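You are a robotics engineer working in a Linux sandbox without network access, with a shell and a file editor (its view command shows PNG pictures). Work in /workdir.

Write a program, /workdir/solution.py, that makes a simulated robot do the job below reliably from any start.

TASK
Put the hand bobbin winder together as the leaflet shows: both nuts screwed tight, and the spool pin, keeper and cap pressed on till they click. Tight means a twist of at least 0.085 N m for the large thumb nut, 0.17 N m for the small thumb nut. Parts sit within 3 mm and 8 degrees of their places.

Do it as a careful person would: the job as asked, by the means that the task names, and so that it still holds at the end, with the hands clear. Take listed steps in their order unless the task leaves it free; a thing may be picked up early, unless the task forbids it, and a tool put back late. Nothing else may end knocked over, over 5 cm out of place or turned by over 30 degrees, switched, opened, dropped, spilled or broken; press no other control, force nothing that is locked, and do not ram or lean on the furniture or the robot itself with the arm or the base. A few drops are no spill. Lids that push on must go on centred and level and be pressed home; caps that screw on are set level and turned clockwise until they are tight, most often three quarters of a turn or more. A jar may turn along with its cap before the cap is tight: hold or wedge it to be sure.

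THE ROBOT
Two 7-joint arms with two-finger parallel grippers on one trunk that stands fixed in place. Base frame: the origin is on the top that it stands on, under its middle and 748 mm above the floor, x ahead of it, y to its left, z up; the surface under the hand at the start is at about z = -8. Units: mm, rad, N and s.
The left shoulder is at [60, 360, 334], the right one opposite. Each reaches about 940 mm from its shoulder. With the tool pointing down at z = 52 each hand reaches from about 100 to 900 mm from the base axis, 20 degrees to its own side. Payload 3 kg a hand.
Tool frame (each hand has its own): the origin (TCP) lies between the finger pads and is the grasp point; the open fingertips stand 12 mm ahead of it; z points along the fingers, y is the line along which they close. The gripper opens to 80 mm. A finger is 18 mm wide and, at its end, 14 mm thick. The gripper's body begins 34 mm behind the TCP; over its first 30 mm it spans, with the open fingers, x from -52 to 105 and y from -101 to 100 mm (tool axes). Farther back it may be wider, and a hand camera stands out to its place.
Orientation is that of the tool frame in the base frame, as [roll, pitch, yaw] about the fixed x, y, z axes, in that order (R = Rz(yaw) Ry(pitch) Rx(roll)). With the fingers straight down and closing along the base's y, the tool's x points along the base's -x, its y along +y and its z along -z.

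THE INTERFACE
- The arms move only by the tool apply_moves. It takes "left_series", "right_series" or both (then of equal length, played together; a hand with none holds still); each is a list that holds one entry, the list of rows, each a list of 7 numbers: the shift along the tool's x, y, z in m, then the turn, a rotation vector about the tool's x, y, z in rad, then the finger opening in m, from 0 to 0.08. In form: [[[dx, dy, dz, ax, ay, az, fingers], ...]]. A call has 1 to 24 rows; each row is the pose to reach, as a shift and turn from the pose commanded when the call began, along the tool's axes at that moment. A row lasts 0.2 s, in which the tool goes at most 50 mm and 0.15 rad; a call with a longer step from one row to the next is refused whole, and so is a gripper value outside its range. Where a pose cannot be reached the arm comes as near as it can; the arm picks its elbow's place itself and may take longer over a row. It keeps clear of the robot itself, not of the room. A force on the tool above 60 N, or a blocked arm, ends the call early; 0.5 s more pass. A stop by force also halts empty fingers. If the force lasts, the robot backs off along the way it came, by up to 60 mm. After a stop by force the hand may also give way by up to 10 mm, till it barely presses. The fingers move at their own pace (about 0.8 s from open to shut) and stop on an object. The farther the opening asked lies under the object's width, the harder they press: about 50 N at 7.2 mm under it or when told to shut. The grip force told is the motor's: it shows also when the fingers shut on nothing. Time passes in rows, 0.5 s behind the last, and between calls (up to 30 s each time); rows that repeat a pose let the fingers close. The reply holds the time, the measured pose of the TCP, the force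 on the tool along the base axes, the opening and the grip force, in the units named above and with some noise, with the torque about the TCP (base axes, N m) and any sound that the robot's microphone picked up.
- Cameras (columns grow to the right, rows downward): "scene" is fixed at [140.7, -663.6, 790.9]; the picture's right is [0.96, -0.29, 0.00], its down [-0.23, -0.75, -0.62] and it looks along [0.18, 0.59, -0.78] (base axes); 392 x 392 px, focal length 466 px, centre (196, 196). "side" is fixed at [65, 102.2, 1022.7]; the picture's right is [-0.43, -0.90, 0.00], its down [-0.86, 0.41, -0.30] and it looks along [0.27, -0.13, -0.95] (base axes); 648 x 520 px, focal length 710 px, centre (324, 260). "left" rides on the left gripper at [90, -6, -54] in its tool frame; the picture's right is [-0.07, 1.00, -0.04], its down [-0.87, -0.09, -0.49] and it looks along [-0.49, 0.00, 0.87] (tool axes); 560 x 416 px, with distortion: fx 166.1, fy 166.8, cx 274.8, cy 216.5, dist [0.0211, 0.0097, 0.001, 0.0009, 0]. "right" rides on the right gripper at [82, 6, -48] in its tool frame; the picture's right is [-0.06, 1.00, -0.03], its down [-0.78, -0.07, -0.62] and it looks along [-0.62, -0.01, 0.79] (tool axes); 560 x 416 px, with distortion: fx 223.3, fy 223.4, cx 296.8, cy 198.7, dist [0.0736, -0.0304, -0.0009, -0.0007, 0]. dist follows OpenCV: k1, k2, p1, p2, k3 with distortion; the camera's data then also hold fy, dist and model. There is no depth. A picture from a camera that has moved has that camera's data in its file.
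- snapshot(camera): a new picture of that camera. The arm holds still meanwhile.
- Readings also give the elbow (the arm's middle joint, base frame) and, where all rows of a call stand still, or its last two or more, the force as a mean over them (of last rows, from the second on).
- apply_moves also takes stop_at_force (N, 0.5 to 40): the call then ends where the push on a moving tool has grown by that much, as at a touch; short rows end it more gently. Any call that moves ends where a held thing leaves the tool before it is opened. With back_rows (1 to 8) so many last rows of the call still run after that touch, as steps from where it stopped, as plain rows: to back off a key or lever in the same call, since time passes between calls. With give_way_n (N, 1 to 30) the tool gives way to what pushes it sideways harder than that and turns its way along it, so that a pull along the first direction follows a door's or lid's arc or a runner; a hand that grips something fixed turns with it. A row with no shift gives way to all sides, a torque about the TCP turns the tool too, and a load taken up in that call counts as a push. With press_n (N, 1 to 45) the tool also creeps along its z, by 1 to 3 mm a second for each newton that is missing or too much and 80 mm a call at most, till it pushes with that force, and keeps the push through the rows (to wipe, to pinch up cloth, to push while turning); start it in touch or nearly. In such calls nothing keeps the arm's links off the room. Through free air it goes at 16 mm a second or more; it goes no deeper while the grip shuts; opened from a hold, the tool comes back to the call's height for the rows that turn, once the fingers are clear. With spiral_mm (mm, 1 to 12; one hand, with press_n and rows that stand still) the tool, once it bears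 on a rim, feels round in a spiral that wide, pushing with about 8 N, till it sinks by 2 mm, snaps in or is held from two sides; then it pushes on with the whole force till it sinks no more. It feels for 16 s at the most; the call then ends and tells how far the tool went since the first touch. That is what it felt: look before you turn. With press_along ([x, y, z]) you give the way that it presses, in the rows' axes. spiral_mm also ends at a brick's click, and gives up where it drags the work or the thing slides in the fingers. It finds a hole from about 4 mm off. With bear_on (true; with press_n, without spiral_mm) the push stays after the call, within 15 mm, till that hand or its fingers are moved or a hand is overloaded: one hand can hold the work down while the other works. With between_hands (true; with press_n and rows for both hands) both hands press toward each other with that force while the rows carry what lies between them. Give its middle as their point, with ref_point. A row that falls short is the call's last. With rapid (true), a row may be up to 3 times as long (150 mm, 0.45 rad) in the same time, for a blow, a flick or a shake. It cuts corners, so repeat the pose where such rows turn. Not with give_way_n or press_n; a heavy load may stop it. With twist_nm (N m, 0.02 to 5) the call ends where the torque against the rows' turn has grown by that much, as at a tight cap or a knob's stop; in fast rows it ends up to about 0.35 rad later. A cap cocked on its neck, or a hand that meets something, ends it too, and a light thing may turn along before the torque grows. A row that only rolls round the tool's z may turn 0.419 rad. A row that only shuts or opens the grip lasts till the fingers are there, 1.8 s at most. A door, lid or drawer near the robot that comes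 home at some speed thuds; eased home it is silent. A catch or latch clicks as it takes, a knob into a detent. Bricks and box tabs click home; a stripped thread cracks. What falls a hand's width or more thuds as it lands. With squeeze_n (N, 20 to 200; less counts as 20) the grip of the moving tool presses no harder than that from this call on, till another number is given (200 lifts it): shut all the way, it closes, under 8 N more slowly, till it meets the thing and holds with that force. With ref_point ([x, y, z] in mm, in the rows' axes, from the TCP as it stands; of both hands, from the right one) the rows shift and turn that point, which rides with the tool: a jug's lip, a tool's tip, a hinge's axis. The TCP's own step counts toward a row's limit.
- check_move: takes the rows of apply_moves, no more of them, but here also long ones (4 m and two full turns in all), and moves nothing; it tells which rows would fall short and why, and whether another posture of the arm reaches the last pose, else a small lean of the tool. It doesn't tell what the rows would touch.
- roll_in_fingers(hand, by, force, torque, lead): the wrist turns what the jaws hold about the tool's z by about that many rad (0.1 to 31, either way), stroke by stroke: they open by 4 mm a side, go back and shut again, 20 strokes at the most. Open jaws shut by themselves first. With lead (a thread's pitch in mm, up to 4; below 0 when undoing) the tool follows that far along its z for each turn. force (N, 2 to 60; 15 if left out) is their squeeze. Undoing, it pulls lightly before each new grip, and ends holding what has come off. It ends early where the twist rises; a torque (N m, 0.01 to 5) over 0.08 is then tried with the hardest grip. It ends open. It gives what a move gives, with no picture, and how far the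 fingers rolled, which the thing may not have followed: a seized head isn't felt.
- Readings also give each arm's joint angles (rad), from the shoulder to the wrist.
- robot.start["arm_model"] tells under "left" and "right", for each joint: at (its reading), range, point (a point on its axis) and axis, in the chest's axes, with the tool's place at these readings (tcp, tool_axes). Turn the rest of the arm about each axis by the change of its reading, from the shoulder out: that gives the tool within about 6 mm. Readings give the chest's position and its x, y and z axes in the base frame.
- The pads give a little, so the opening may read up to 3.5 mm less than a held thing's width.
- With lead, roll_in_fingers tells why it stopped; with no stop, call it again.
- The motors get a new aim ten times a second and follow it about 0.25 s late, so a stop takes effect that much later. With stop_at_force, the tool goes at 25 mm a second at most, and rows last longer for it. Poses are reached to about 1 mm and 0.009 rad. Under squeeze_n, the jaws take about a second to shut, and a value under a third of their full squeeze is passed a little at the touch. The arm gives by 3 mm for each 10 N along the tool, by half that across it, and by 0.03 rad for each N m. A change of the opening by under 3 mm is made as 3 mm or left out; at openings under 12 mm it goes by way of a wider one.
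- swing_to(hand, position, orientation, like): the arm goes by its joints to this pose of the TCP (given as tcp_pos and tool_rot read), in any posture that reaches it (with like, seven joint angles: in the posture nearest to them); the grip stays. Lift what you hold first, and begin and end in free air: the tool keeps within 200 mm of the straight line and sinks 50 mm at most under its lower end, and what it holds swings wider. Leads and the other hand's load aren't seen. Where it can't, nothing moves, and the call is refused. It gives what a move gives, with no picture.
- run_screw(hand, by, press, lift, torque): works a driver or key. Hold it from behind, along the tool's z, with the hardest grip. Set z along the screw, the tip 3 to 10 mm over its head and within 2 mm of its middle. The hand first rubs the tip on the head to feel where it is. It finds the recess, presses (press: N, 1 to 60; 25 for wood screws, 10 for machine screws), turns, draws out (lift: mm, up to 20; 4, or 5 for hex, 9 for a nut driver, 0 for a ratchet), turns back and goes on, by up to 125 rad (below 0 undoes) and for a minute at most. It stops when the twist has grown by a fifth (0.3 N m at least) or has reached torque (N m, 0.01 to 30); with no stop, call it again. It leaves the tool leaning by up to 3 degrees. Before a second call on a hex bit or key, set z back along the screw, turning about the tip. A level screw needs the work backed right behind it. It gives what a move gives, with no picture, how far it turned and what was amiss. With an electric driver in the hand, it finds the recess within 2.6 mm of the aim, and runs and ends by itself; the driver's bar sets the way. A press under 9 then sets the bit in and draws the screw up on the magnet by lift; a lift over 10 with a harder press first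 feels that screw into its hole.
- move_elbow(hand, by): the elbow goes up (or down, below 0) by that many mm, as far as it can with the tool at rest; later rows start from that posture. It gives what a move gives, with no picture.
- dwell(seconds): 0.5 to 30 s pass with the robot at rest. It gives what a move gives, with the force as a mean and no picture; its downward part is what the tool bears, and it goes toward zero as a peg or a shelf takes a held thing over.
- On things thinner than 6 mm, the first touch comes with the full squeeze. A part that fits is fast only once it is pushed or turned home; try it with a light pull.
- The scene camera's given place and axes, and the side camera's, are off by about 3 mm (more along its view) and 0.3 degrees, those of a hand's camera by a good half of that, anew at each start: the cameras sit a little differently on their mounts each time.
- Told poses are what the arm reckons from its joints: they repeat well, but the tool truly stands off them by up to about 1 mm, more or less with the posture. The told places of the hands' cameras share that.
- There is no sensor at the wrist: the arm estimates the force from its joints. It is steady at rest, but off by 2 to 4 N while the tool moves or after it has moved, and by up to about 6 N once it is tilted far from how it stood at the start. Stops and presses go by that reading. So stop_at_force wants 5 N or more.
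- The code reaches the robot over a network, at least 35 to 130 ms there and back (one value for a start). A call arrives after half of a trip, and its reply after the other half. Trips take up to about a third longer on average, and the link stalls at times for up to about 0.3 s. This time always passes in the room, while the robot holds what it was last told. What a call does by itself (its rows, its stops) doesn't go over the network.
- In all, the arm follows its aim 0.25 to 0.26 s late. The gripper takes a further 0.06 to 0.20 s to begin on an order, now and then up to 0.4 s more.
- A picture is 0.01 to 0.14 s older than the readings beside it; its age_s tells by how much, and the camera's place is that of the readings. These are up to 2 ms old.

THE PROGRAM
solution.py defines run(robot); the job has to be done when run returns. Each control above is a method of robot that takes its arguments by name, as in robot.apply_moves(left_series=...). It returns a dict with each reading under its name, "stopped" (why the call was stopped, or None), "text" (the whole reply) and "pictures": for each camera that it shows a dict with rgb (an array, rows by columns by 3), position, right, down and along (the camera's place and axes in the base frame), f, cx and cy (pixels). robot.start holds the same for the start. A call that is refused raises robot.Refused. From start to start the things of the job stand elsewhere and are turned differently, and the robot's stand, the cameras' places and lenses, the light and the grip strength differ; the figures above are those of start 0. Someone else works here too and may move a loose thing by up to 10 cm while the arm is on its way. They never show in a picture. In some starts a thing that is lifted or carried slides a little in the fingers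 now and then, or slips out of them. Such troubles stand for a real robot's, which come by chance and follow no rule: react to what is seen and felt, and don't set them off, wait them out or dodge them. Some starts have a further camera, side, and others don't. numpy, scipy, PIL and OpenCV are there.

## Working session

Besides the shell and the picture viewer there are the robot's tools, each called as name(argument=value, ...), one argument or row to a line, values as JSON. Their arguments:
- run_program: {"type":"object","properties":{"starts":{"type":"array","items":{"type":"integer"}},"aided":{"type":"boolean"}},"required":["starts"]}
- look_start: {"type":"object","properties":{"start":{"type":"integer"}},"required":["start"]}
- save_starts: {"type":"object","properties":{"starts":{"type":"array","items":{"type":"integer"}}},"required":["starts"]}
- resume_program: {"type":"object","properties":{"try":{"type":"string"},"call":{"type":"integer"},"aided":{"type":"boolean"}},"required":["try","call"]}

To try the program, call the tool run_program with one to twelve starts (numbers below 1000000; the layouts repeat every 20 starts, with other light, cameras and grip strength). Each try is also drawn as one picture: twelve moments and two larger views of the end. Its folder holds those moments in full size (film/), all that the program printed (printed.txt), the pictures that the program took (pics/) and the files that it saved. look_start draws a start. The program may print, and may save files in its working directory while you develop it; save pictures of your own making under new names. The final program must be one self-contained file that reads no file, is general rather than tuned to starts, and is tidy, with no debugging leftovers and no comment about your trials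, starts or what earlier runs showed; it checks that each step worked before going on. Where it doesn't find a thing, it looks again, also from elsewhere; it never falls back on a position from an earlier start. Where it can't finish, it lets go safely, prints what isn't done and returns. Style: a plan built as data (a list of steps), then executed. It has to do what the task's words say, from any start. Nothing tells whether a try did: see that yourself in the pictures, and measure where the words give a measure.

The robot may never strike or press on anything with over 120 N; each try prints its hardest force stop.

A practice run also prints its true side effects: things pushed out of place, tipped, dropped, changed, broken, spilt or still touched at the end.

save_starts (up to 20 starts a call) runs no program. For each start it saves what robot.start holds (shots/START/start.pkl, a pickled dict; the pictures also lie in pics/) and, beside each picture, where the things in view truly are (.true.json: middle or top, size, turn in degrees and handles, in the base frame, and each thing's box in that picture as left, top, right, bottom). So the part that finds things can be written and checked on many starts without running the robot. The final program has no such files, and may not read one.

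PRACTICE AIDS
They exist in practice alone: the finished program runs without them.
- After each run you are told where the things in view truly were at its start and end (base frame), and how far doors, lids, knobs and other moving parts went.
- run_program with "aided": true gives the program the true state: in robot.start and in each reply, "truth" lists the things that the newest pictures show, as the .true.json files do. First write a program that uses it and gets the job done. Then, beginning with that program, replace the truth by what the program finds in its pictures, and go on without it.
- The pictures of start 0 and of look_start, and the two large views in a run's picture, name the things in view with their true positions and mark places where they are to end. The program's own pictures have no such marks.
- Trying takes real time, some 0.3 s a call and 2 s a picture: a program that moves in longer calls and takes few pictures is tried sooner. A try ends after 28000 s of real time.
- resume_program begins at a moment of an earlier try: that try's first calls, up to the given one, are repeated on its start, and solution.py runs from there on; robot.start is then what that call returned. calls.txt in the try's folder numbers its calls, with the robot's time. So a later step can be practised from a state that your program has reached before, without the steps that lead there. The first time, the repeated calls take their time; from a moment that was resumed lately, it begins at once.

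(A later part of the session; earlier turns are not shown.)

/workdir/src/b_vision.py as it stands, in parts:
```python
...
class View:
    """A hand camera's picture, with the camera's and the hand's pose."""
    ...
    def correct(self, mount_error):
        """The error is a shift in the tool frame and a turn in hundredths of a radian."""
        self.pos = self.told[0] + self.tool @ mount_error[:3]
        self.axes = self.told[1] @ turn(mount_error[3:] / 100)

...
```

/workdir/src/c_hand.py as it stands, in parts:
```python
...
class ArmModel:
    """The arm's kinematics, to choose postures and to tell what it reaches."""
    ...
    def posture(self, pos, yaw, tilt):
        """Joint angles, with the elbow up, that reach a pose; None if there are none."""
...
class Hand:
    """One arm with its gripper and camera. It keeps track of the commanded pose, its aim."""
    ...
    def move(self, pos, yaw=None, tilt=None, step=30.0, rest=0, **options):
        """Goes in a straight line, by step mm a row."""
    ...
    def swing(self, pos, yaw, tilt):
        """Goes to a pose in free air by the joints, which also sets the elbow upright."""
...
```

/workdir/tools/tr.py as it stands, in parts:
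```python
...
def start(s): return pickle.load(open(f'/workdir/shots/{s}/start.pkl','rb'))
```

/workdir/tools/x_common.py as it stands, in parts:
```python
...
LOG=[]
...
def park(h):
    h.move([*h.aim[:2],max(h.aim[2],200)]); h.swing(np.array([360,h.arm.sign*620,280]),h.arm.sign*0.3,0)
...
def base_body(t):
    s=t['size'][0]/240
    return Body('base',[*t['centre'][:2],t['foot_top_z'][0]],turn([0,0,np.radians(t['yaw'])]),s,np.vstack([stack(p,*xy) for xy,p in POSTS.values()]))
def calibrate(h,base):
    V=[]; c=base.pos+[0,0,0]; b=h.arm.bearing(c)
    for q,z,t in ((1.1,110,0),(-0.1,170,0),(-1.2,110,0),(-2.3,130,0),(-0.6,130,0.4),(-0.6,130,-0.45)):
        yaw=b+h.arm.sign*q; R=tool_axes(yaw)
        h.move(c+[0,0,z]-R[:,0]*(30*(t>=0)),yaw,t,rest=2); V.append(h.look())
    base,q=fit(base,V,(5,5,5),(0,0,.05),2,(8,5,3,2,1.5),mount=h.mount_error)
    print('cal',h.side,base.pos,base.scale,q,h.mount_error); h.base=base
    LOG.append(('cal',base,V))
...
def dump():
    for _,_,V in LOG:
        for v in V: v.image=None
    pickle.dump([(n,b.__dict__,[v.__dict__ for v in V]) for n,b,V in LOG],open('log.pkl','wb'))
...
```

```bash
cd /workdir && awk -F'|' '/\|/{split($3,a," "); if(a[2]!=0 && $1 !~ /spool pin/) print}' v/all.txt | head; grep '==' v/all.txt | cut -c1-150; python3 -c "
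import cv2,numpy as np
ims=[cv2.imread(f) for f in ['start0/pics/000_left.png','start0/pics/000_right.png','runs/008_start0/pics/018_left.png','runs/008_start0/pics/008_left.png']]
cv2.imwrite('v/a.png',np.vstack([np.hstack(ims[:2]),np.hstack(ims[2:])]))"
```

```text
== 0 ['scene', 'right', 'left', 'side'] [560.5, 133.0, 292.4] [469.8, -321.2, 279.7] [3.142, 0.002, -3.142] [3.142, 0.0, -3.14]
== 1 ['scene', 'right', 'left', 'side'] [436.1, 511.3, 338.3] [636.6, 9.3, 327.3] [3.141, 0.0, 3.141] [3.142, 0.0, -3.141]
== 2 ['scene', 'right', 'left', 'side'] [540.5, 358.0, 296.0] [489.7, -184.0, 298.6] [3.141, 0.0, 3.141] [-3.142, 0.0, -3.141]
== 3 ['scene', 'right', 'left', 'side'] [624.5, 166.8, 320.1] [567.7, -327.7, 351.6] [-3.142, 0.0, 3.141] [3.141, 0.0, 3.142]
== 4 ['scene', 'right', 'left', 'side'] [451.9, 360.9, 302.8] [524.9, -13.4, 347.3] [3.142, 0.0, -3.14] [-3.141, 0.0, -3.14]
== 5 ['scene', 'right', 'left', 'side'] [667.2, 147.4, 293.9] [478.0, -293.7, 296.6] [-3.141, 0.0, -3.142] [3.142, 0.0, 3.14]
== 6 ['scene', 'right', 'left', 'side'] [569.5, 355.2, 274.0] [504.0, -128.5, 270.9] [3.141, 0.0, 3.14] [3.141, 0.0, 3.14]
== 7 ['scene', 'right', 'left', 'side'] [504.7, 280.7, 275.4] [521.7, -171.9, 247.3] [-3.141, -0.002, 3.141] [3.142, 0.0, 3.141]
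== 8 ['scene', 'right', 'left', 'side'] [544.3, 392.8, 249.2] [626.1, -77.1, 279.7] [3.141, 0.0, 3.14] [-3.141, 0.0, 3.141]
== 9 ['scene', 'right', 'left', 'side'] [503.4, 232.2, 271.8] [595.2, -198.3, 276.6] [3.141, 0.0, -3.142] [-3.142, 0.0, -3.14]
== 10 ['scene', 'right', 'left', 'side'] [597.8, 125.1, 319.2] [533.7, -388.4, 289.2] [3.141, -0.002, 3.141] [3.142, 0.0, 3.14]
== 11 ['scene', 'right', 'left', 'side'] [517.1, 164.5, 319.9] [557.3, -247.5, 347.8] [3.142, 0.0, 3.14] [3.142, 0.0, -3.14]
== 12 ['scene', 'right', 'left', 'side'] [499.6, 235.7, 355.1] [561.6, -221.1, 314.1] [3.141, 0.0, -3.142] [3.142, 0.0, -3.142]
== 13 ['scene', 'right', 'left', 'side'] [630.0, 238.2, 273.5] [491.6, -206.3, 336.9] [3.142, 0.0, -3.14] [-3.142, 0.0, 3.142]
== 14 ['scene', 'right', 'left', 'side'] [591.8, 273.0, 268.5] [593.9, -190.9, 331.7] [-3.141, 0.002, 3.14] [3.141, 0.0, 3.141]
== 15 ['scene', 'right', 'left', 'side'] [598.3, 279.3, 301.0] [494.6, -237.0, 344.3] [-3.141, 0.0, -3.142] [3.142, 0.0, 3.141]
== 16 ['scene', 'right', 'left', 'side'] [549.6, 157.3, 255.3] [570.4, -307.0, 320.6] [-3.141, 0.0, 3.142] [-3.141, 0.0, 3.14]
== 17 ['scene', 'right', 'left', 'side'] [549.9, 196.8, 340.3] [593.9, -253.3, 281.1] [-3.14, 0.0, -3.136] [-3.141, 0.0, -3.141]
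== 18 ['scene', 'right', 'left', 'side'] [544.6, 206.0, 356.9] [582.0, -236.2, 292.1] [-3.142, 0.0, 3.141] [3.141, 0.0, 3.14]
== 19 ['scene', 'right', 'left', 'side'] [606.0, 128.4, 263.3] [571.1, -385.3, 252.3] [3.142, 0.0, -3.141] [-3.141, -0.002, 3.14]
```

View /workdir/v/a.png

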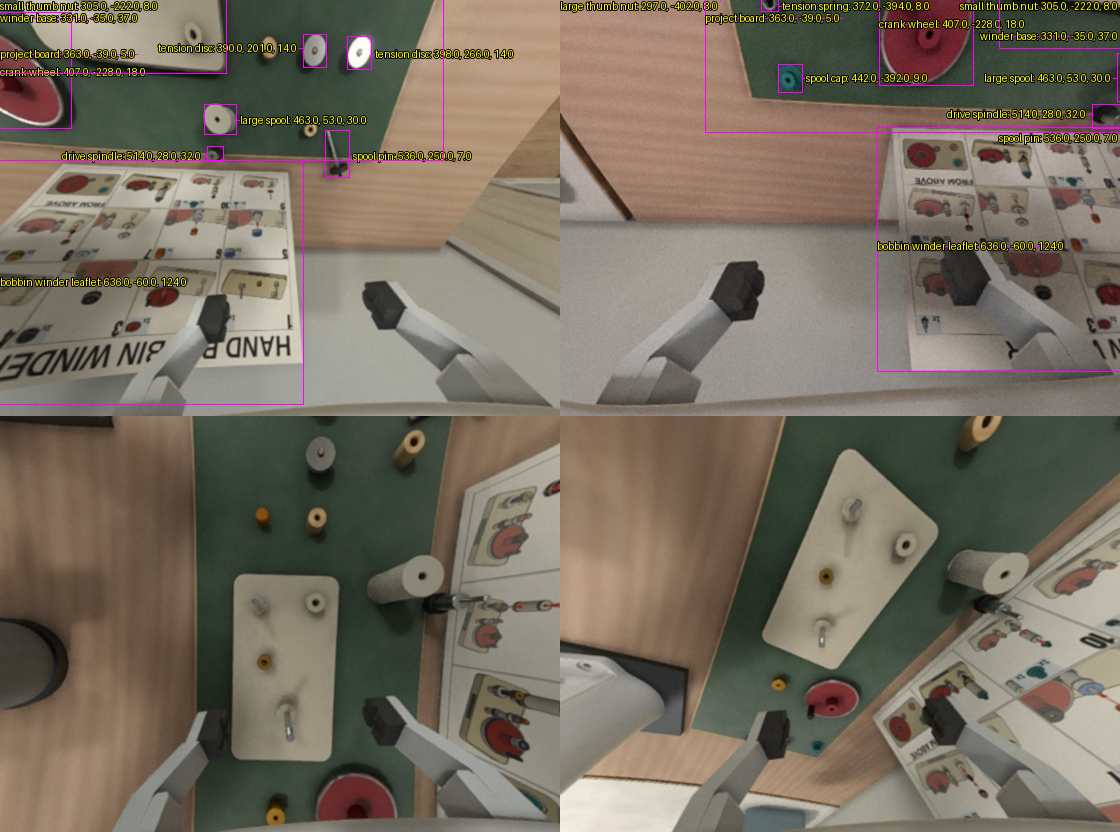

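```bash
cd /workdir && cat src/a_kit.py src/b_vision.py src/c_hand.py > /tmp/lib.py && cat > /tmp/t.py <<'E'
import sys; sys.path[:0]=['/tmp','/workdir/tools']
from lib import *; import tr
np.set_printoptions(precision=2,suppress=True)
A=ArmModel(tr.start(0),'left')
print(A.low,A.high)
for z in (170,200,240):
  for tilt in (-0.4,-0.55):
    print(z,tilt)
    for x in (280,310,340,370,400,480):
        print(x,[ (None if (j:=A.posture(np.array([x,y,z]),0,tilt)) is None else round(j[3],2)) for y in (60,150,230,320,400,480)])
E
python3 /tmp/t.py; python3 - <<'E'
import re
rows=[l for l in open('/workdir/v/all.txt') if 'leaflet' in l or 'winder base' in l]
print(''.join(rows))
E
```

```text
[-2.71 -1.63 -2.71  0.95 -2.71 -0.46 -3.53] [2.71 1.63 2.71 2.98 2.71 3.   1.96]
170 -0.4
280 [np.float64(2.61), np.float64(2.79), np.float64(2.91), None, None, np.float64(2.92)]
310 [np.float64(2.54), np.float64(2.72), np.float64(2.83), np.float64(2.89), np.float64(2.89), np.float64(2.84)]
340 [np.float64(2.47), np.float64(2.64), np.float64(2.74), np.float64(2.8), np.float64(2.8), np.float64(2.75)]
370 [np.float64(2.39), np.float64(2.55), np.float64(2.65), np.float64(2.71), np.float64(2.71), np.float64(2.66)]
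400 [np.float64(2.31), np.float64(2.46), np.float64(2.56), np.float64(2.62), np.float64(2.62), np.float64(2.57)]
480 [np.float64(2.06), np.float64(2.21), np.float64(2.3), np.float64(2.35), np.float64(2.35), np.float64(2.31)]
170 -0.55
280 [np.float64(2.54), np.float64(2.71), np.float64(2.82), np.float64(2.88), np.float64(2.88), np.float64(2.83)]
310 [np.float64(2.46), np.float64(2.63), np.float64(2.73), np.float64(2.79), np.float64(2.79), np.float64(2.74)]
340 [np.float64(2.38), np.float64(2.54), np.float64(2.64), np.float64(2.7), np.float64(2.7), np.float64(2.65)]
370 [np.float64(2.3), np.float64(2.45), np.float64(2.55), np.float64(2.61), np.float64(2.61), np.float64(2.56)]
400 [np.float64(2.21), np.float64(2.36), np.float64(2.46), np.float64(2.51), np.float64(2.51), np.float64(2.47)]
480 [np.float64(1.94), np.float64(2.1), np.float64(2.19), np.float64(2.24), np.float64(2.24), np.float64(2.19)]
200 -0.4
280 [np.float64(2.6), np.float64(2.77), np.float64(2.89), np.float64(2.95), np.float64(2.95), np.float64(2.9)]
310 [np.float64(2.53), np.float64(2.7), np.float64(2.8), np.float64(2.87), np.float64(2.87), np.float64(2.81)]
340 [np.float64(2.45), np.float64(2.62), np.float64(2.72), np.float64(2.78), np.float64(2.78), np.float64(2.73)]
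370 [np.float64(2.37), np.float64(2.53), np.float64(2.63), np.float64(2.69), np.float64(2.69), np.float64(2.64)]
400 [np.float64(2.29), np.float64(2.45), np.float64(2.54), np.float64(2.6), np.float64(2.6), np.float64(2.55)]
480 [np.float64(2.04), np.float64(2.19), np.float64(2.28), np.float64(2.34), np.float64(2.34), np.float64(2.29)]
200 -0.55
280 [np.float64(2.52), np.float64(2.69), np.float64(2.8), np.float64(2.86), np.float64(2.86), np.float64(2.81)]
310 [np.float64(2.45), np.float64(2.61), np.float64(2.71), np.float64(2.77), np.float64(2.77), np.float64(2.72)]
340 [np.float64(2.37), np.float64(2.53), np.float64(2.62), np.float64(2.68), np.float64(2.68), np.float64(2.63)]
370 [np.float64(2.28), np.float64(2.44), np.float64(2.53), np.float64(2.59), np.float64(2.59), np.float64(2.54)]
400 [np.float64(2.19), np.float64(2.35), np.float64(2.44), np.float64(2.49), np.float64(2.49), np.float64(2.45)]
480 [np.float64(1.93), np.float64(2.08), np.float64(2.17), np.float64(2.22), np.float64(2.22), np.float64(2.18)]
240 -0.4
280 [np.float64(2.56), np.float64(2.73), np.float64(2.84), np.float64(2.9), np.float64(2.9), np.float64(2.85)]
310 [np.float64(2.49), np.float64(2.66), np.float64(2.76), np.float64(2.82), np.float64(2.82), np.float64(2.77)]
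340 [np.float64(2.42), np.float64(2.58), np.float64(2.68), np.float64(2.73), np.float64(2.73), np.float64(2.69)]
370 [np.float64(2.34), np.float64(2.5), np.float64(2.59), np.float64(2.65), np.float64(2.65), np.float64(2.6)]
400 [np.float64(2.26), np.float64(2.41), np.float64(2.5), np.float64(2.56), np.float64(2.56), np.float64(2.51)]
480 [np.float64(2.01), np.float64(2.16), np.float64(2.25), np.float64(2.3), np.float64(2.3), np.float64(2.26)]
240 -0.55
280 [np.float64(2.49), np.float64(2.65), np.float64(2.75), np.float64(2.81), np.float64(2.81), np.float64(2.76)]
310 [np.float64(2.42), np.float64(2.57), np.float64(2.67), np.float64(2.73), np.float64(2.73), np.float64(2.68)]
340 [np.float64(2.34), np.float64(2.49), np.float64(2.58), np.float64(2.64), np.float64(2.64), np.float64(2.59)]
370 [np.float64(2.25), np.float64(2.4), np.float64(2.5), np.float64(2.55), np.float64(2.55), np.float64(2.5)]
400 [np.float64(2.16), np.float64(2.31), np.float64(2.4), np.float64(2.45), np.float64(2.45), np.float64(2.41)]
480 [np.float64(1.9), np.float64(2.05), np.float64(2.14), np.float64(2.18), np.float64(2.18), np.float64(2.14)]
   bobbin winder leaflet  636 -60 124 | 420 193 265 | -97 0 -8 257 
   winder base            331 -35 37 | 223 123 72 | -96 0 1 73 
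   bobbin winder leaflet  580 117 128 | 420 193 265 | -88 0 -4 261 
   bobbin winder leaflet  667 80 129 | 420 193 265 | -86 0 -4 261 
   winder base            362 43 42 | 228 125 74 | -86 0 6 79 
   bobbin winder leaflet  605 -1 133 | 420 193 265 | -91 0 0 265 
   bobbin winder leaflet  664 43 132 | 420 193 265 | -91 0 0 265 
   winder base            355 50 48 | 235 129 76 | -91 0 10 86 
   bobbin winder leaflet  679 -35 128 | 420 193 265 | -83 0 -5 260 
   winder base            372 -70 43 | 236 130 76 | -83 0 5 81 
   bobbin winder leaflet  636 6 129 | 420 193 265 | -84 0 -3 262 
   winder base            342 -39 43 | 227 125 74 | -84 0 6 80 
   bobbin winder leaflet  638 -95 126 | 420 193 265 | -95 0 -7 259 
   winder base            330 -69 41 | 233 128 75 | -95 0 3 78 
   bobbin winder leaflet  620 29 125 | 420 193 265 | -84 0 -8 257 
   winder base            313 -2 40 | 236 130 76 | -84 0 2 78 
   bobbin winder leaflet  616 -56 126 | 420 193 265 | -84 0 -7 258 
   winder base            309 -86 40 | 232 128 75 | -84 0 3 78 
   bobbin winder leaflet  662 -28 123 | 420 193 265 | -85 0 -9 256 
   winder base            355 -53 37 | 228 125 74 | -85 0 0 74 
   bobbin winder leaflet  650 6 123 | 420 193 265 | -89 0 -9 256 
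   winder base            342 0 37 | 226 124 73 | -89 0 0 73 
   bobbin winder leaflet  598 74 130 | 420 193 265 | -85 0 -2 263 
   winder base            291 49 44 | 230 126 74 | -85 0 7 82 
   bobbin winder leaflet  666 76 128 | 420 193 265 | -88 0 -5 261 
   winder base            358 68 42 | 229 126 74 | -87 0 5 79 
   bobbin winder leaflet  636 -57 129 | 420 193 265 | -85 0 -4 262 
   winder base            329 -74 43 | 232 127 75 | -85 0 6 81 
   bobbin winder leaflet  599 -73 125 | 420 193 265 | -95 0 -8 257 
   winder base            293 -44 38 | 226 124 73 | -95 0 1 74 
   bobbin winder leaflet  638 45 124 | 420 193 265 | -85 0 -9 256 
   winder base            330 19 39 | 234 128 76 | -85 0 1 76 
   bobbin winder leaflet  622 3 123 | 420 193 265 | -95 0 -9 256 
   winder base            319 48 37 | 230 126 74 | -95 0 0 74 
   bobbin winder leaflet  657 10 128 | 420 193 265 | -93 0 -4 261 
   winder base            347 24 44 | 239 131 77 | -93 0 6 83 
   bobbin winder leaflet  618 -109 128 | 420 193 265 | -92 0 -5 261 
   winder base            317 -77 41 | 223 123 72 | -94 0 5 77 
```

```bash
cd /workdir && cat > tools/x3.py <<'E'
def main(robot):
    H=[Hand(robot,'left'),Hand(robot,'right')]
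    TR={}
    def tr(r):
        for t in r['truth']: TR[(t['name'],tuple(np.round(np.array(t['centre'])/20)))]=t
    tr(robot.start)
    snap=robot.snapshot
    for h in H:
        h.move([min(h.aim[0],480),h.aim[1],max(h.aim[2],300)],step=40); h.swing(np.array([360,h.arm.sign*620,280]),h.arm.sign*0.3,0)
    for h in H:
        V=[]
        for x,y in ((340,440),(470,440),(470,260),(340,260),(340,80),(470,80)):
            p=np.array([x,h.arm.sign*y,190.])
            if not V: h.swing(p,0,-0.45)
            else: h.move(p,step=45,rest=1)
            r=robot.snapshot(camera=h.side); tr(r); V.append(View(r['pictures'][h.side],h.pos,h.rot,h.width,h.mount_error))
        base=base_body([t for t in TR.values() if t['name']=='winder base'][0])
        LOG.append(('survey',base,V))
        calibrate(h,base)
        for v in V: v.correct(h.mount_error)
        park(h)
    pickle.dump(list(TR.values()),open('truth.pkl','wb'))
    print(h.reply['time'])
E
cat src/a_kit.py src/b_vision.py src/c_hand.py tools/x_common.py tools/x3.py > solution.py
```

```text
(no output)
```

run_program(
  starts=[21,22,23,25,26,27],
  aided=true,
)

```text
start 21: the program ran to its end; ended at 78 s after 56 calls; force stops 0; side effects: none; picture: runs/009_start21/film.png
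truly, at the start (base frame, mm): crank wheel middle [388.0, -160.0, 22.0], turned -123.0 degrees; drive spindle middle [441.0, -33.0, 36.0], turned 71.0 degrees; long-arm bobbin middle [291.0, -308.0, 10.0], turned -60.0 degrees; tension disc middle [308.0, 297.0, 19.0], turned 102.0 degrees; tension disc middle [305.0, 362.0, 19.0], turned -69.0 degrees; tension spring middle [429.0, 345.0, 13.0], turned 110.0 degrees; large spool middle [427.0, 208.0, 34.0], turned 139.0 degrees; large thumb nut middle [306.0, -142.0, 12.0], turned -10.0 degrees; bobbin keeper middle [496.0, -317.0, 3.0], turned 2.0 degrees; small thumb nut middle [416.0, 403.0, 12.0], turned -81.0 degrees; spool pin middle [332.0, 470.0, 13.0], turned 82.0 degrees; spool cap middle [346.0, -308.0, 13.0], turned -11.0 degrees; bobbin winder leaflet middle [580.0, 117.0, 128.0], turned -88.0 degrees
truly, at the end (base frame, mm): crank wheel middle [388.0, -160.0, 22.0], turned -123.0 degrees; drive spindle middle [441.0, -33.0, 36.0], turned 71.0 degrees; long-arm bobbin middle [291.0, -308.0, 10.0], turned -60.0 degrees; tension disc middle [308.0, 297.0, 19.0], turned 102.0 degrees; tension disc middle [305.0, 362.0, 19.0], turned -69.0 degrees; tension spring middle [429.0, 345.0, 13.0], turned 110.0 degrees; large spool middle [427.0, 208.0, 34.0], turned 139.0 degrees; large thumb nut middle [306.0, -142.0, 12.0], turned -10.0 degrees; bobbin keeper middle [496.0, -317.0, 3.0], turned 2.0 degrees; small thumb nut middle [416.0, 403.0, 12.0], turned -81.0 degrees; spool pin middle [332.0, 470.0, 13.0], turned 82.0 degrees; spool cap middle [346.0, -308.0, 13.0], turned -11.0 degrees; laundry tub middle [556.0, -840.0, 33.0], turned -84.0 degrees
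cal left [285.08  54.48   5.55] 0.9222904407340539 0.800077497959137 [-0.35  0.13  2.29 -0.08  0.25 -0.26]
cal right [285.43  54.82   4.71] 0.9274651482396631 0.8384274244308472 [-0.06 -0.25 -1.47  0.12  0.11  0.03]
78.3

start 22: the program ran to its end; ended at 70 s after 56 calls; force stops 0; side effects: none; picture: runs/009_start22/film.png
truly, at the start (base frame, mm): crank wheel middle [474.0, -138.0, 23.0], turned -55.0 degrees; drive spindle middle [492.0, -25.0, 37.0], turned -103.0 degrees; long-arm bobbin middle [486.0, 387.0, 11.0], turned -70.0 degrees; tension disc middle [378.0, 292.0, 19.0], turned -72.0 degrees; tension disc middle [374.0, 358.0, 19.0], turned 99.0 degrees; tension spring middle [531.0, -349.0, 13.0], turned -40.0 degrees; large spool middle [494.0, 267.0, 35.0], turned -94.0 degrees; large thumb nut middle [376.0, -320.0, 12.0], turned -124.0 degrees; bobbin keeper middle [378.0, 401.0, 13.0], turned -17.0 degrees; small thumb nut middle [529.0, -262.0, 12.0], turned -28.0 degrees; spool pin middle [299.0, 397.0, 18.0], turned 124.0 degrees; spool cap middle [460.0, -294.0, 14.0], turned 40.0 degrees; bobbin winder leaflet middle [667.0, 80.0, 129.0], turned -86.0 degrees; winder base middle [362.0, 43.0, 42.0], turned -86.0 degrees; project board middle [395.0, 46.0, 10.0], turned -86.0 degrees
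truly, at the end (base frame, mm): crank wheel middle [474.0, -138.0, 23.0], turned -55.0 degrees; drive spindle middle [492.0, -25.0, 37.0], turned -103.0 degrees; long-arm bobbin middle [486.0, 387.0, 11.0], turned -70.0 degrees; tension disc middle [378.0, 292.0, 19.0], turned -72.0 degrees; tension disc middle [374.0, 358.0, 19.0], turned 99.0 degrees; tension spring middle [531.0, -349.0, 13.0], turned -40.0 degrees; large spool middle [494.0, 267.0, 35.0], turned -94.0 degrees; large thumb nut middle [376.0, -320.0, 12.0], turned -124.0 degrees; bobbin keeper middle [378.0, 401.0, 13.0], turned -17.0 degrees; small thumb nut middle [529.0, -262.0, 12.0], turned -28.0 degrees; spool pin middle [299.0, 397.0, 18.0], turned 124.0 degrees; spool cap middle [460.0, -294.0, 14.0], turned 40.0 degrees
cal left [361.89  43.91   4.7 ] 0.9515131252823174 0.8286212086677551 [ 2.19  0.37 -1.53 -0.32  0.13  0.07]
cal right [362.07  43.23   5.11] 0.9512035957365393 0.8893033862113953 [-0.72  1.66  1.21  0.09  0.16 -0.25]
70.3

start 23: the program ran to its end; ended at 70 s after 56 calls; force stops 0; side effects: none; picture: runs/009_start23/film.png
truly, at the start (base frame, mm): crank wheel middle [396.0, -235.0, 28.0], turned -110.0 degrees; drive spindle middle [400.0, 64.0, 42.0], turned -28.0 degrees; long-arm bobbin middle [293.0, 361.0, 15.0], turned 29.0 degrees; tension disc middle [333.0, 253.0, 24.0], turned -84.0 degrees; tension disc middle [333.0, 321.0, 24.0], turned -83.0 degrees; tension spring middle [278.0, 192.0, 17.0], turned 71.0 degrees; large spool middle [470.0, 1.0, 40.0], turned -23.0 degrees; large thumb nut middle [502.0, -258.0, 7.0], turned 18.0 degrees; bobbin keeper middle [497.0, -304.0, 7.0], turned 105.0 degrees; small thumb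 nut middle [286.0, -172.0, 16.0], turned 51.0 degrees; spool pin middle [472.0, 370.0, 16.0], turned -174.0 degrees; spool cap middle [342.0, -365.0, 18.0], turned -14.0 degrees; bobbin winder leaflet middle [605.0, -1.0, 133.0], turned -91.0 degrees; project board middle [330.0, 2.0, 14.0], turned -91.0 degrees; winder base middle [296.0, 3.0, 47.0], turned -91.0 degrees
truly, at the end (base frame, mm): crank wheel middle [396.0, -235.0, 28.0], turned -110.0 degrees; drive spindle middle [400.0, 64.0, 42.0], turned -28.0 degrees; long-arm bobbin middle [293.0, 361.0, 15.0], turned 29.0 degrees; tension disc middle [333.0, 253.0, 24.0], turned -84.0 degrees; tension disc middle [333.0, 321.0, 24.0], turned -83.0 degrees; tension spring middle [278.0, 192.0, 17.0], turned 71.0 degrees; large spool middle [470.0, 1.0, 40.0], turned -23.0 degrees; large thumb nut middle [502.0, -258.0, 7.0], turned 18.0 degrees; bobbin keeper middle [497.0, -304.0, 7.0], turned 105.0 degrees; small thumb nut middle [286.0, -172.0, 16.0], turned 51.0 degrees; spool cap middle [342.0, -365.0, 18.0], turned -14.0 degrees; laundry tub middle [520.0, -905.0, 38.0], turned -87.0 degrees
cal left [296.19   2.61   9.8 ] 0.9615332110541193 0.9079002141952515 [-3.74  0.95  4.43 -0.06 -0.3   0.19]
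cal right [296.24   2.96   9.54] 0.962132263465671 0.887334942817688 [-1.85 -1.25 -0.58 -0.06 -0.16 -0.21]
69.7

start 25: the program ran to its end; ended at 73 s after 56 calls; force stops 0; side effects: none; picture: runs/009_start25/film.png
truly, at the start (base frame, mm): crank wheel middle [514.0, -248.0, 23.0], turned 72.0 degrees; drive spindle middle [514.0, 28.0, 37.0], turned 4.0 degrees; long-arm bobbin middle [451.0, 322.0, 10.0], turned -14.0 degrees; tension disc middle [377.0, 187.0, 19.0], turned -67.0 degrees; tension disc middle [369.0, 256.0, 19.0], turned 96.0 degrees; tension spring middle [359.0, 324.0, 13.0], turned 150.0 degrees; large spool middle [529.0, -132.0, 35.0], turned -174.0 degrees; large thumb nut middle [349.0, -423.0, 12.0], turned -43.0 degrees; bobbin keeper middle [549.0, -411.0, 12.0], turned 124.0 degrees; small thumb nut middle [384.0, -269.0, 12.0], turned -22.0 degrees; spool pin middle [513.0, 231.0, 18.0], turned -99.0 degrees; spool cap middle [446.0, -429.0, 13.0], turned -95.0 degrees; bobbin winder leaflet middle [679.0, -35.0, 128.0], turned -84.0 degrees; project board middle [406.0, -67.0, 9.0], turned -84.0 degrees; winder base middle [372.0, -70.0, 43.0], turned -84.0 degrees
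truly, at the end (base frame, mm): crank wheel middle [514.0, -248.0, 23.0], turned 72.0 degrees; drive spindle middle [514.0, 28.0, 37.0], turned 4.0 degrees; long-arm bobbin middle [451.0, 322.0, 10.0], turned -14.0 degrees; tension disc middle [377.0, 187.0, 19.0], turned -67.0 degrees; tension disc middle [369.0, 256.0, 19.0], turned 96.0 degrees; tension spring middle [359.0, 324.0, 13.0], turned 150.0 degrees; large spool middle [529.0, -132.0, 35.0], turned -174.0 degrees; large thumb nut middle [349.0, -423.0, 12.0], turned -43.0 degrees; bobbin keeper middle [549.0, -411.0, 12.0], turned 124.0 degrees; small thumb nut middle [384.0, -269.0, 12.0], turned -22.0 degrees; spool pin middle [513.0, 231.0, 18.0], turned -99.0 degrees; spool cap middle [446.0, -429.0, 13.0], turned -95.0 degrees
truly, parts that move: door lever turns from 0 (shut) to 40 (open) degrees: -0 at the start, -0 to -0 on the way, -0 at the end
cal left [371.81 -70.33   4.12] 0.9830036557244248 0.8361385464668274 [ 0.15 -0.45  2.46 -0.39 -0.03 -0.05]
cal right [371.91 -70.59   5.55] 0.9799243719532037 0.8296208381652832 [-0.45  0.54 -1.83  0.24  0.2  -0.04]
72.8

start 26: the program ran to its end; ended at 67 s after 56 calls; force stops 0; side effects: none; picture: runs/009_start26/film.png
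truly, at the start (base frame, mm): crank wheel middle [454.0, -252.0, 24.0], turned -55.0 degrees; drive spindle middle [494.0, 58.0, 37.0], turned 119.0 degrees; long-arm bobbin middle [452.0, -396.0, 11.0], turned 31.0 degrees; tension disc middle [350.0, 210.0, 20.0], turned -93.0 degrees; tension disc middle [343.0, 276.0, 20.0], turned 77.0 degrees; tension spring middle [477.0, -323.0, 14.0], turned -148.0 degrees; large spool middle [443.0, 35.0, 35.0], turned 171.0 degrees; large thumb nut middle [498.0, -406.0, 13.0], turned -148.0 degrees; bobbin keeper middle [277.0, 304.0, 13.0], turned -153.0 degrees; small thumb nut middle [491.0, 229.0, 13.0], turned 37.0 degrees; spool pin middle [454.0, 348.0, 18.0], turned 66.0 degrees; spool cap middle [320.0, -345.0, 14.0], turned -33.0 degrees; bobbin winder leaflet middle [636.0, 6.0, 129.0], turned -84.0 degrees; winder base middle [342.0, -38.0, 43.0], turned -84.0 degrees; project board middle [375.0, -35.0, 10.0], turned -84.0 degrees
truly, at the end (base frame, mm): crank wheel middle [454.0, -252.0, 24.0], turned -55.0 degrees; drive spindle middle [494.0, 58.0, 37.0], turned 119.0 degrees; long-arm bobbin middle [452.0, -396.0, 11.0], turned 31.0 degrees; tension disc middle [350.0, 210.0, 20.0], turned -93.0 degrees; tension disc middle [343.0, 276.0, 20.0], turned 77.0 degrees; tension spring middle [477.0, -323.0, 14.0], turned -148.0 degrees; large spool middle [443.0, 35.0, 35.0], turned 171.0 degrees; large thumb nut middle [498.0, -406.0, 13.0], turned -148.0 degrees; bobbin keeper middle [277.0, 304.0, 13.0], turned -153.0 degrees; small thumb nut middle [491.0, 229.0, 13.0], turned 37.0 degrees; spool pin middle [454.0, 348.0, 18.0], turned 66.0 degrees; spool cap middle [320.0, -345.0, 14.0],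 turned -33.0 degrees; door lever middle [700.0, 884.0, 277.0], turned to -0.0 degrees (shut 0.0, open 40.0)
truly, parts that move: door lever turns from 0 (shut) to 40 (open) degrees: -0 at the start, -0 to -0 on the way, -0 at the end
cal left [340.87 -38.61   5.  ] 0.9496885753334128 0.8303881287574768 [ 2.26 -0.13 -1.66 -0.11  0.37 -0.04]
cal right [341.8  -38.61   6.23] 0.9456132587350211 0.7914431095123291 [ 0.13 -0.09 -0.85 -0.28  0.1  -0.11]
66.5

start 27: the program ran to its end; ended at 71 s after 56 calls; force stops 0; side effects: none; picture: runs/009_start27/film.png
truly, at the start (base frame, mm): crank wheel middle [444.0, -250.0, 21.0], turned 76.0 degrees; drive spindle middle [405.0, 71.0, 35.0], turned 154.0 degrees; long-arm bobbin middle [409.0, -424.0, 8.0], turned 113.0 degrees; tension disc middle [386.0, 180.0, 17.0], turned -111.0 degrees; tension disc middle [392.0, 248.0, 17.0], turned -101.0 degrees; tension spring middle [304.0, 161.0, 11.0], turned 122.0 degrees; large spool middle [482.0, -86.0, 33.0], turned 102.0 degrees; large thumb nut middle [315.0, -231.0, 10.0], turned 68.0 degrees; bobbin keeper middle [286.0, -394.0, 10.0], turned -145.0 degrees; small thumb nut middle [512.0, 257.0, 10.0], turned -131.0 degrees; spool pin middle [348.0, 337.0, 12.0], turned 127.0 degrees; spool cap middle [339.0, -449.0, 11.0], turned 61.0 degrees; bobbin winder leaflet middle [638.0, -95.0, 126.0], turned -95.0 degrees
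truly, at the end (base frame, mm): crank wheel middle [444.0, -250.0, 21.0], turned 76.0 degrees; drive spindle middle [405.0, 71.0, 35.0], turned 154.0 degrees; long-arm bobbin middle [409.0, -424.0, 8.0], turned 113.0 degrees; tension disc middle [386.0, 180.0, 17.0], turned -111.0 degrees; tension disc middle [392.0, 248.0, 17.0], turned -101.0 degrees; tension spring middle [304.0, 161.0, 11.0], turned 122.0 degrees; large spool middle [482.0, -86.0, 33.0], turned 102.0 degrees; large thumb nut middle [315.0, -231.0, 10.0], turned 68.0 degrees; bobbin keeper middle [286.0, -394.0, 10.0], turned -145.0 degrees; small thumb nut middle [512.0, 257.0, 10.0], turned -131.0 degrees; spool pin middle [348.0, 337.0, 12.0], turned 127.0 degrees; spool cap middle [339.0, -449.0, 11.0], turned 61.0 degrees
cal left [330.3  -68.88   2.02] 0.9745036225530579 0.8965849876403809 [-1.45  1.71  1.78  0.05  0.31 -0.25]
cal right [330.85 -68.08   3.82] 0.9684262349232585 0.8694248795509338 [ 1.78  1.2  -3.95  0.28  0.18  0.29]
71.1
```

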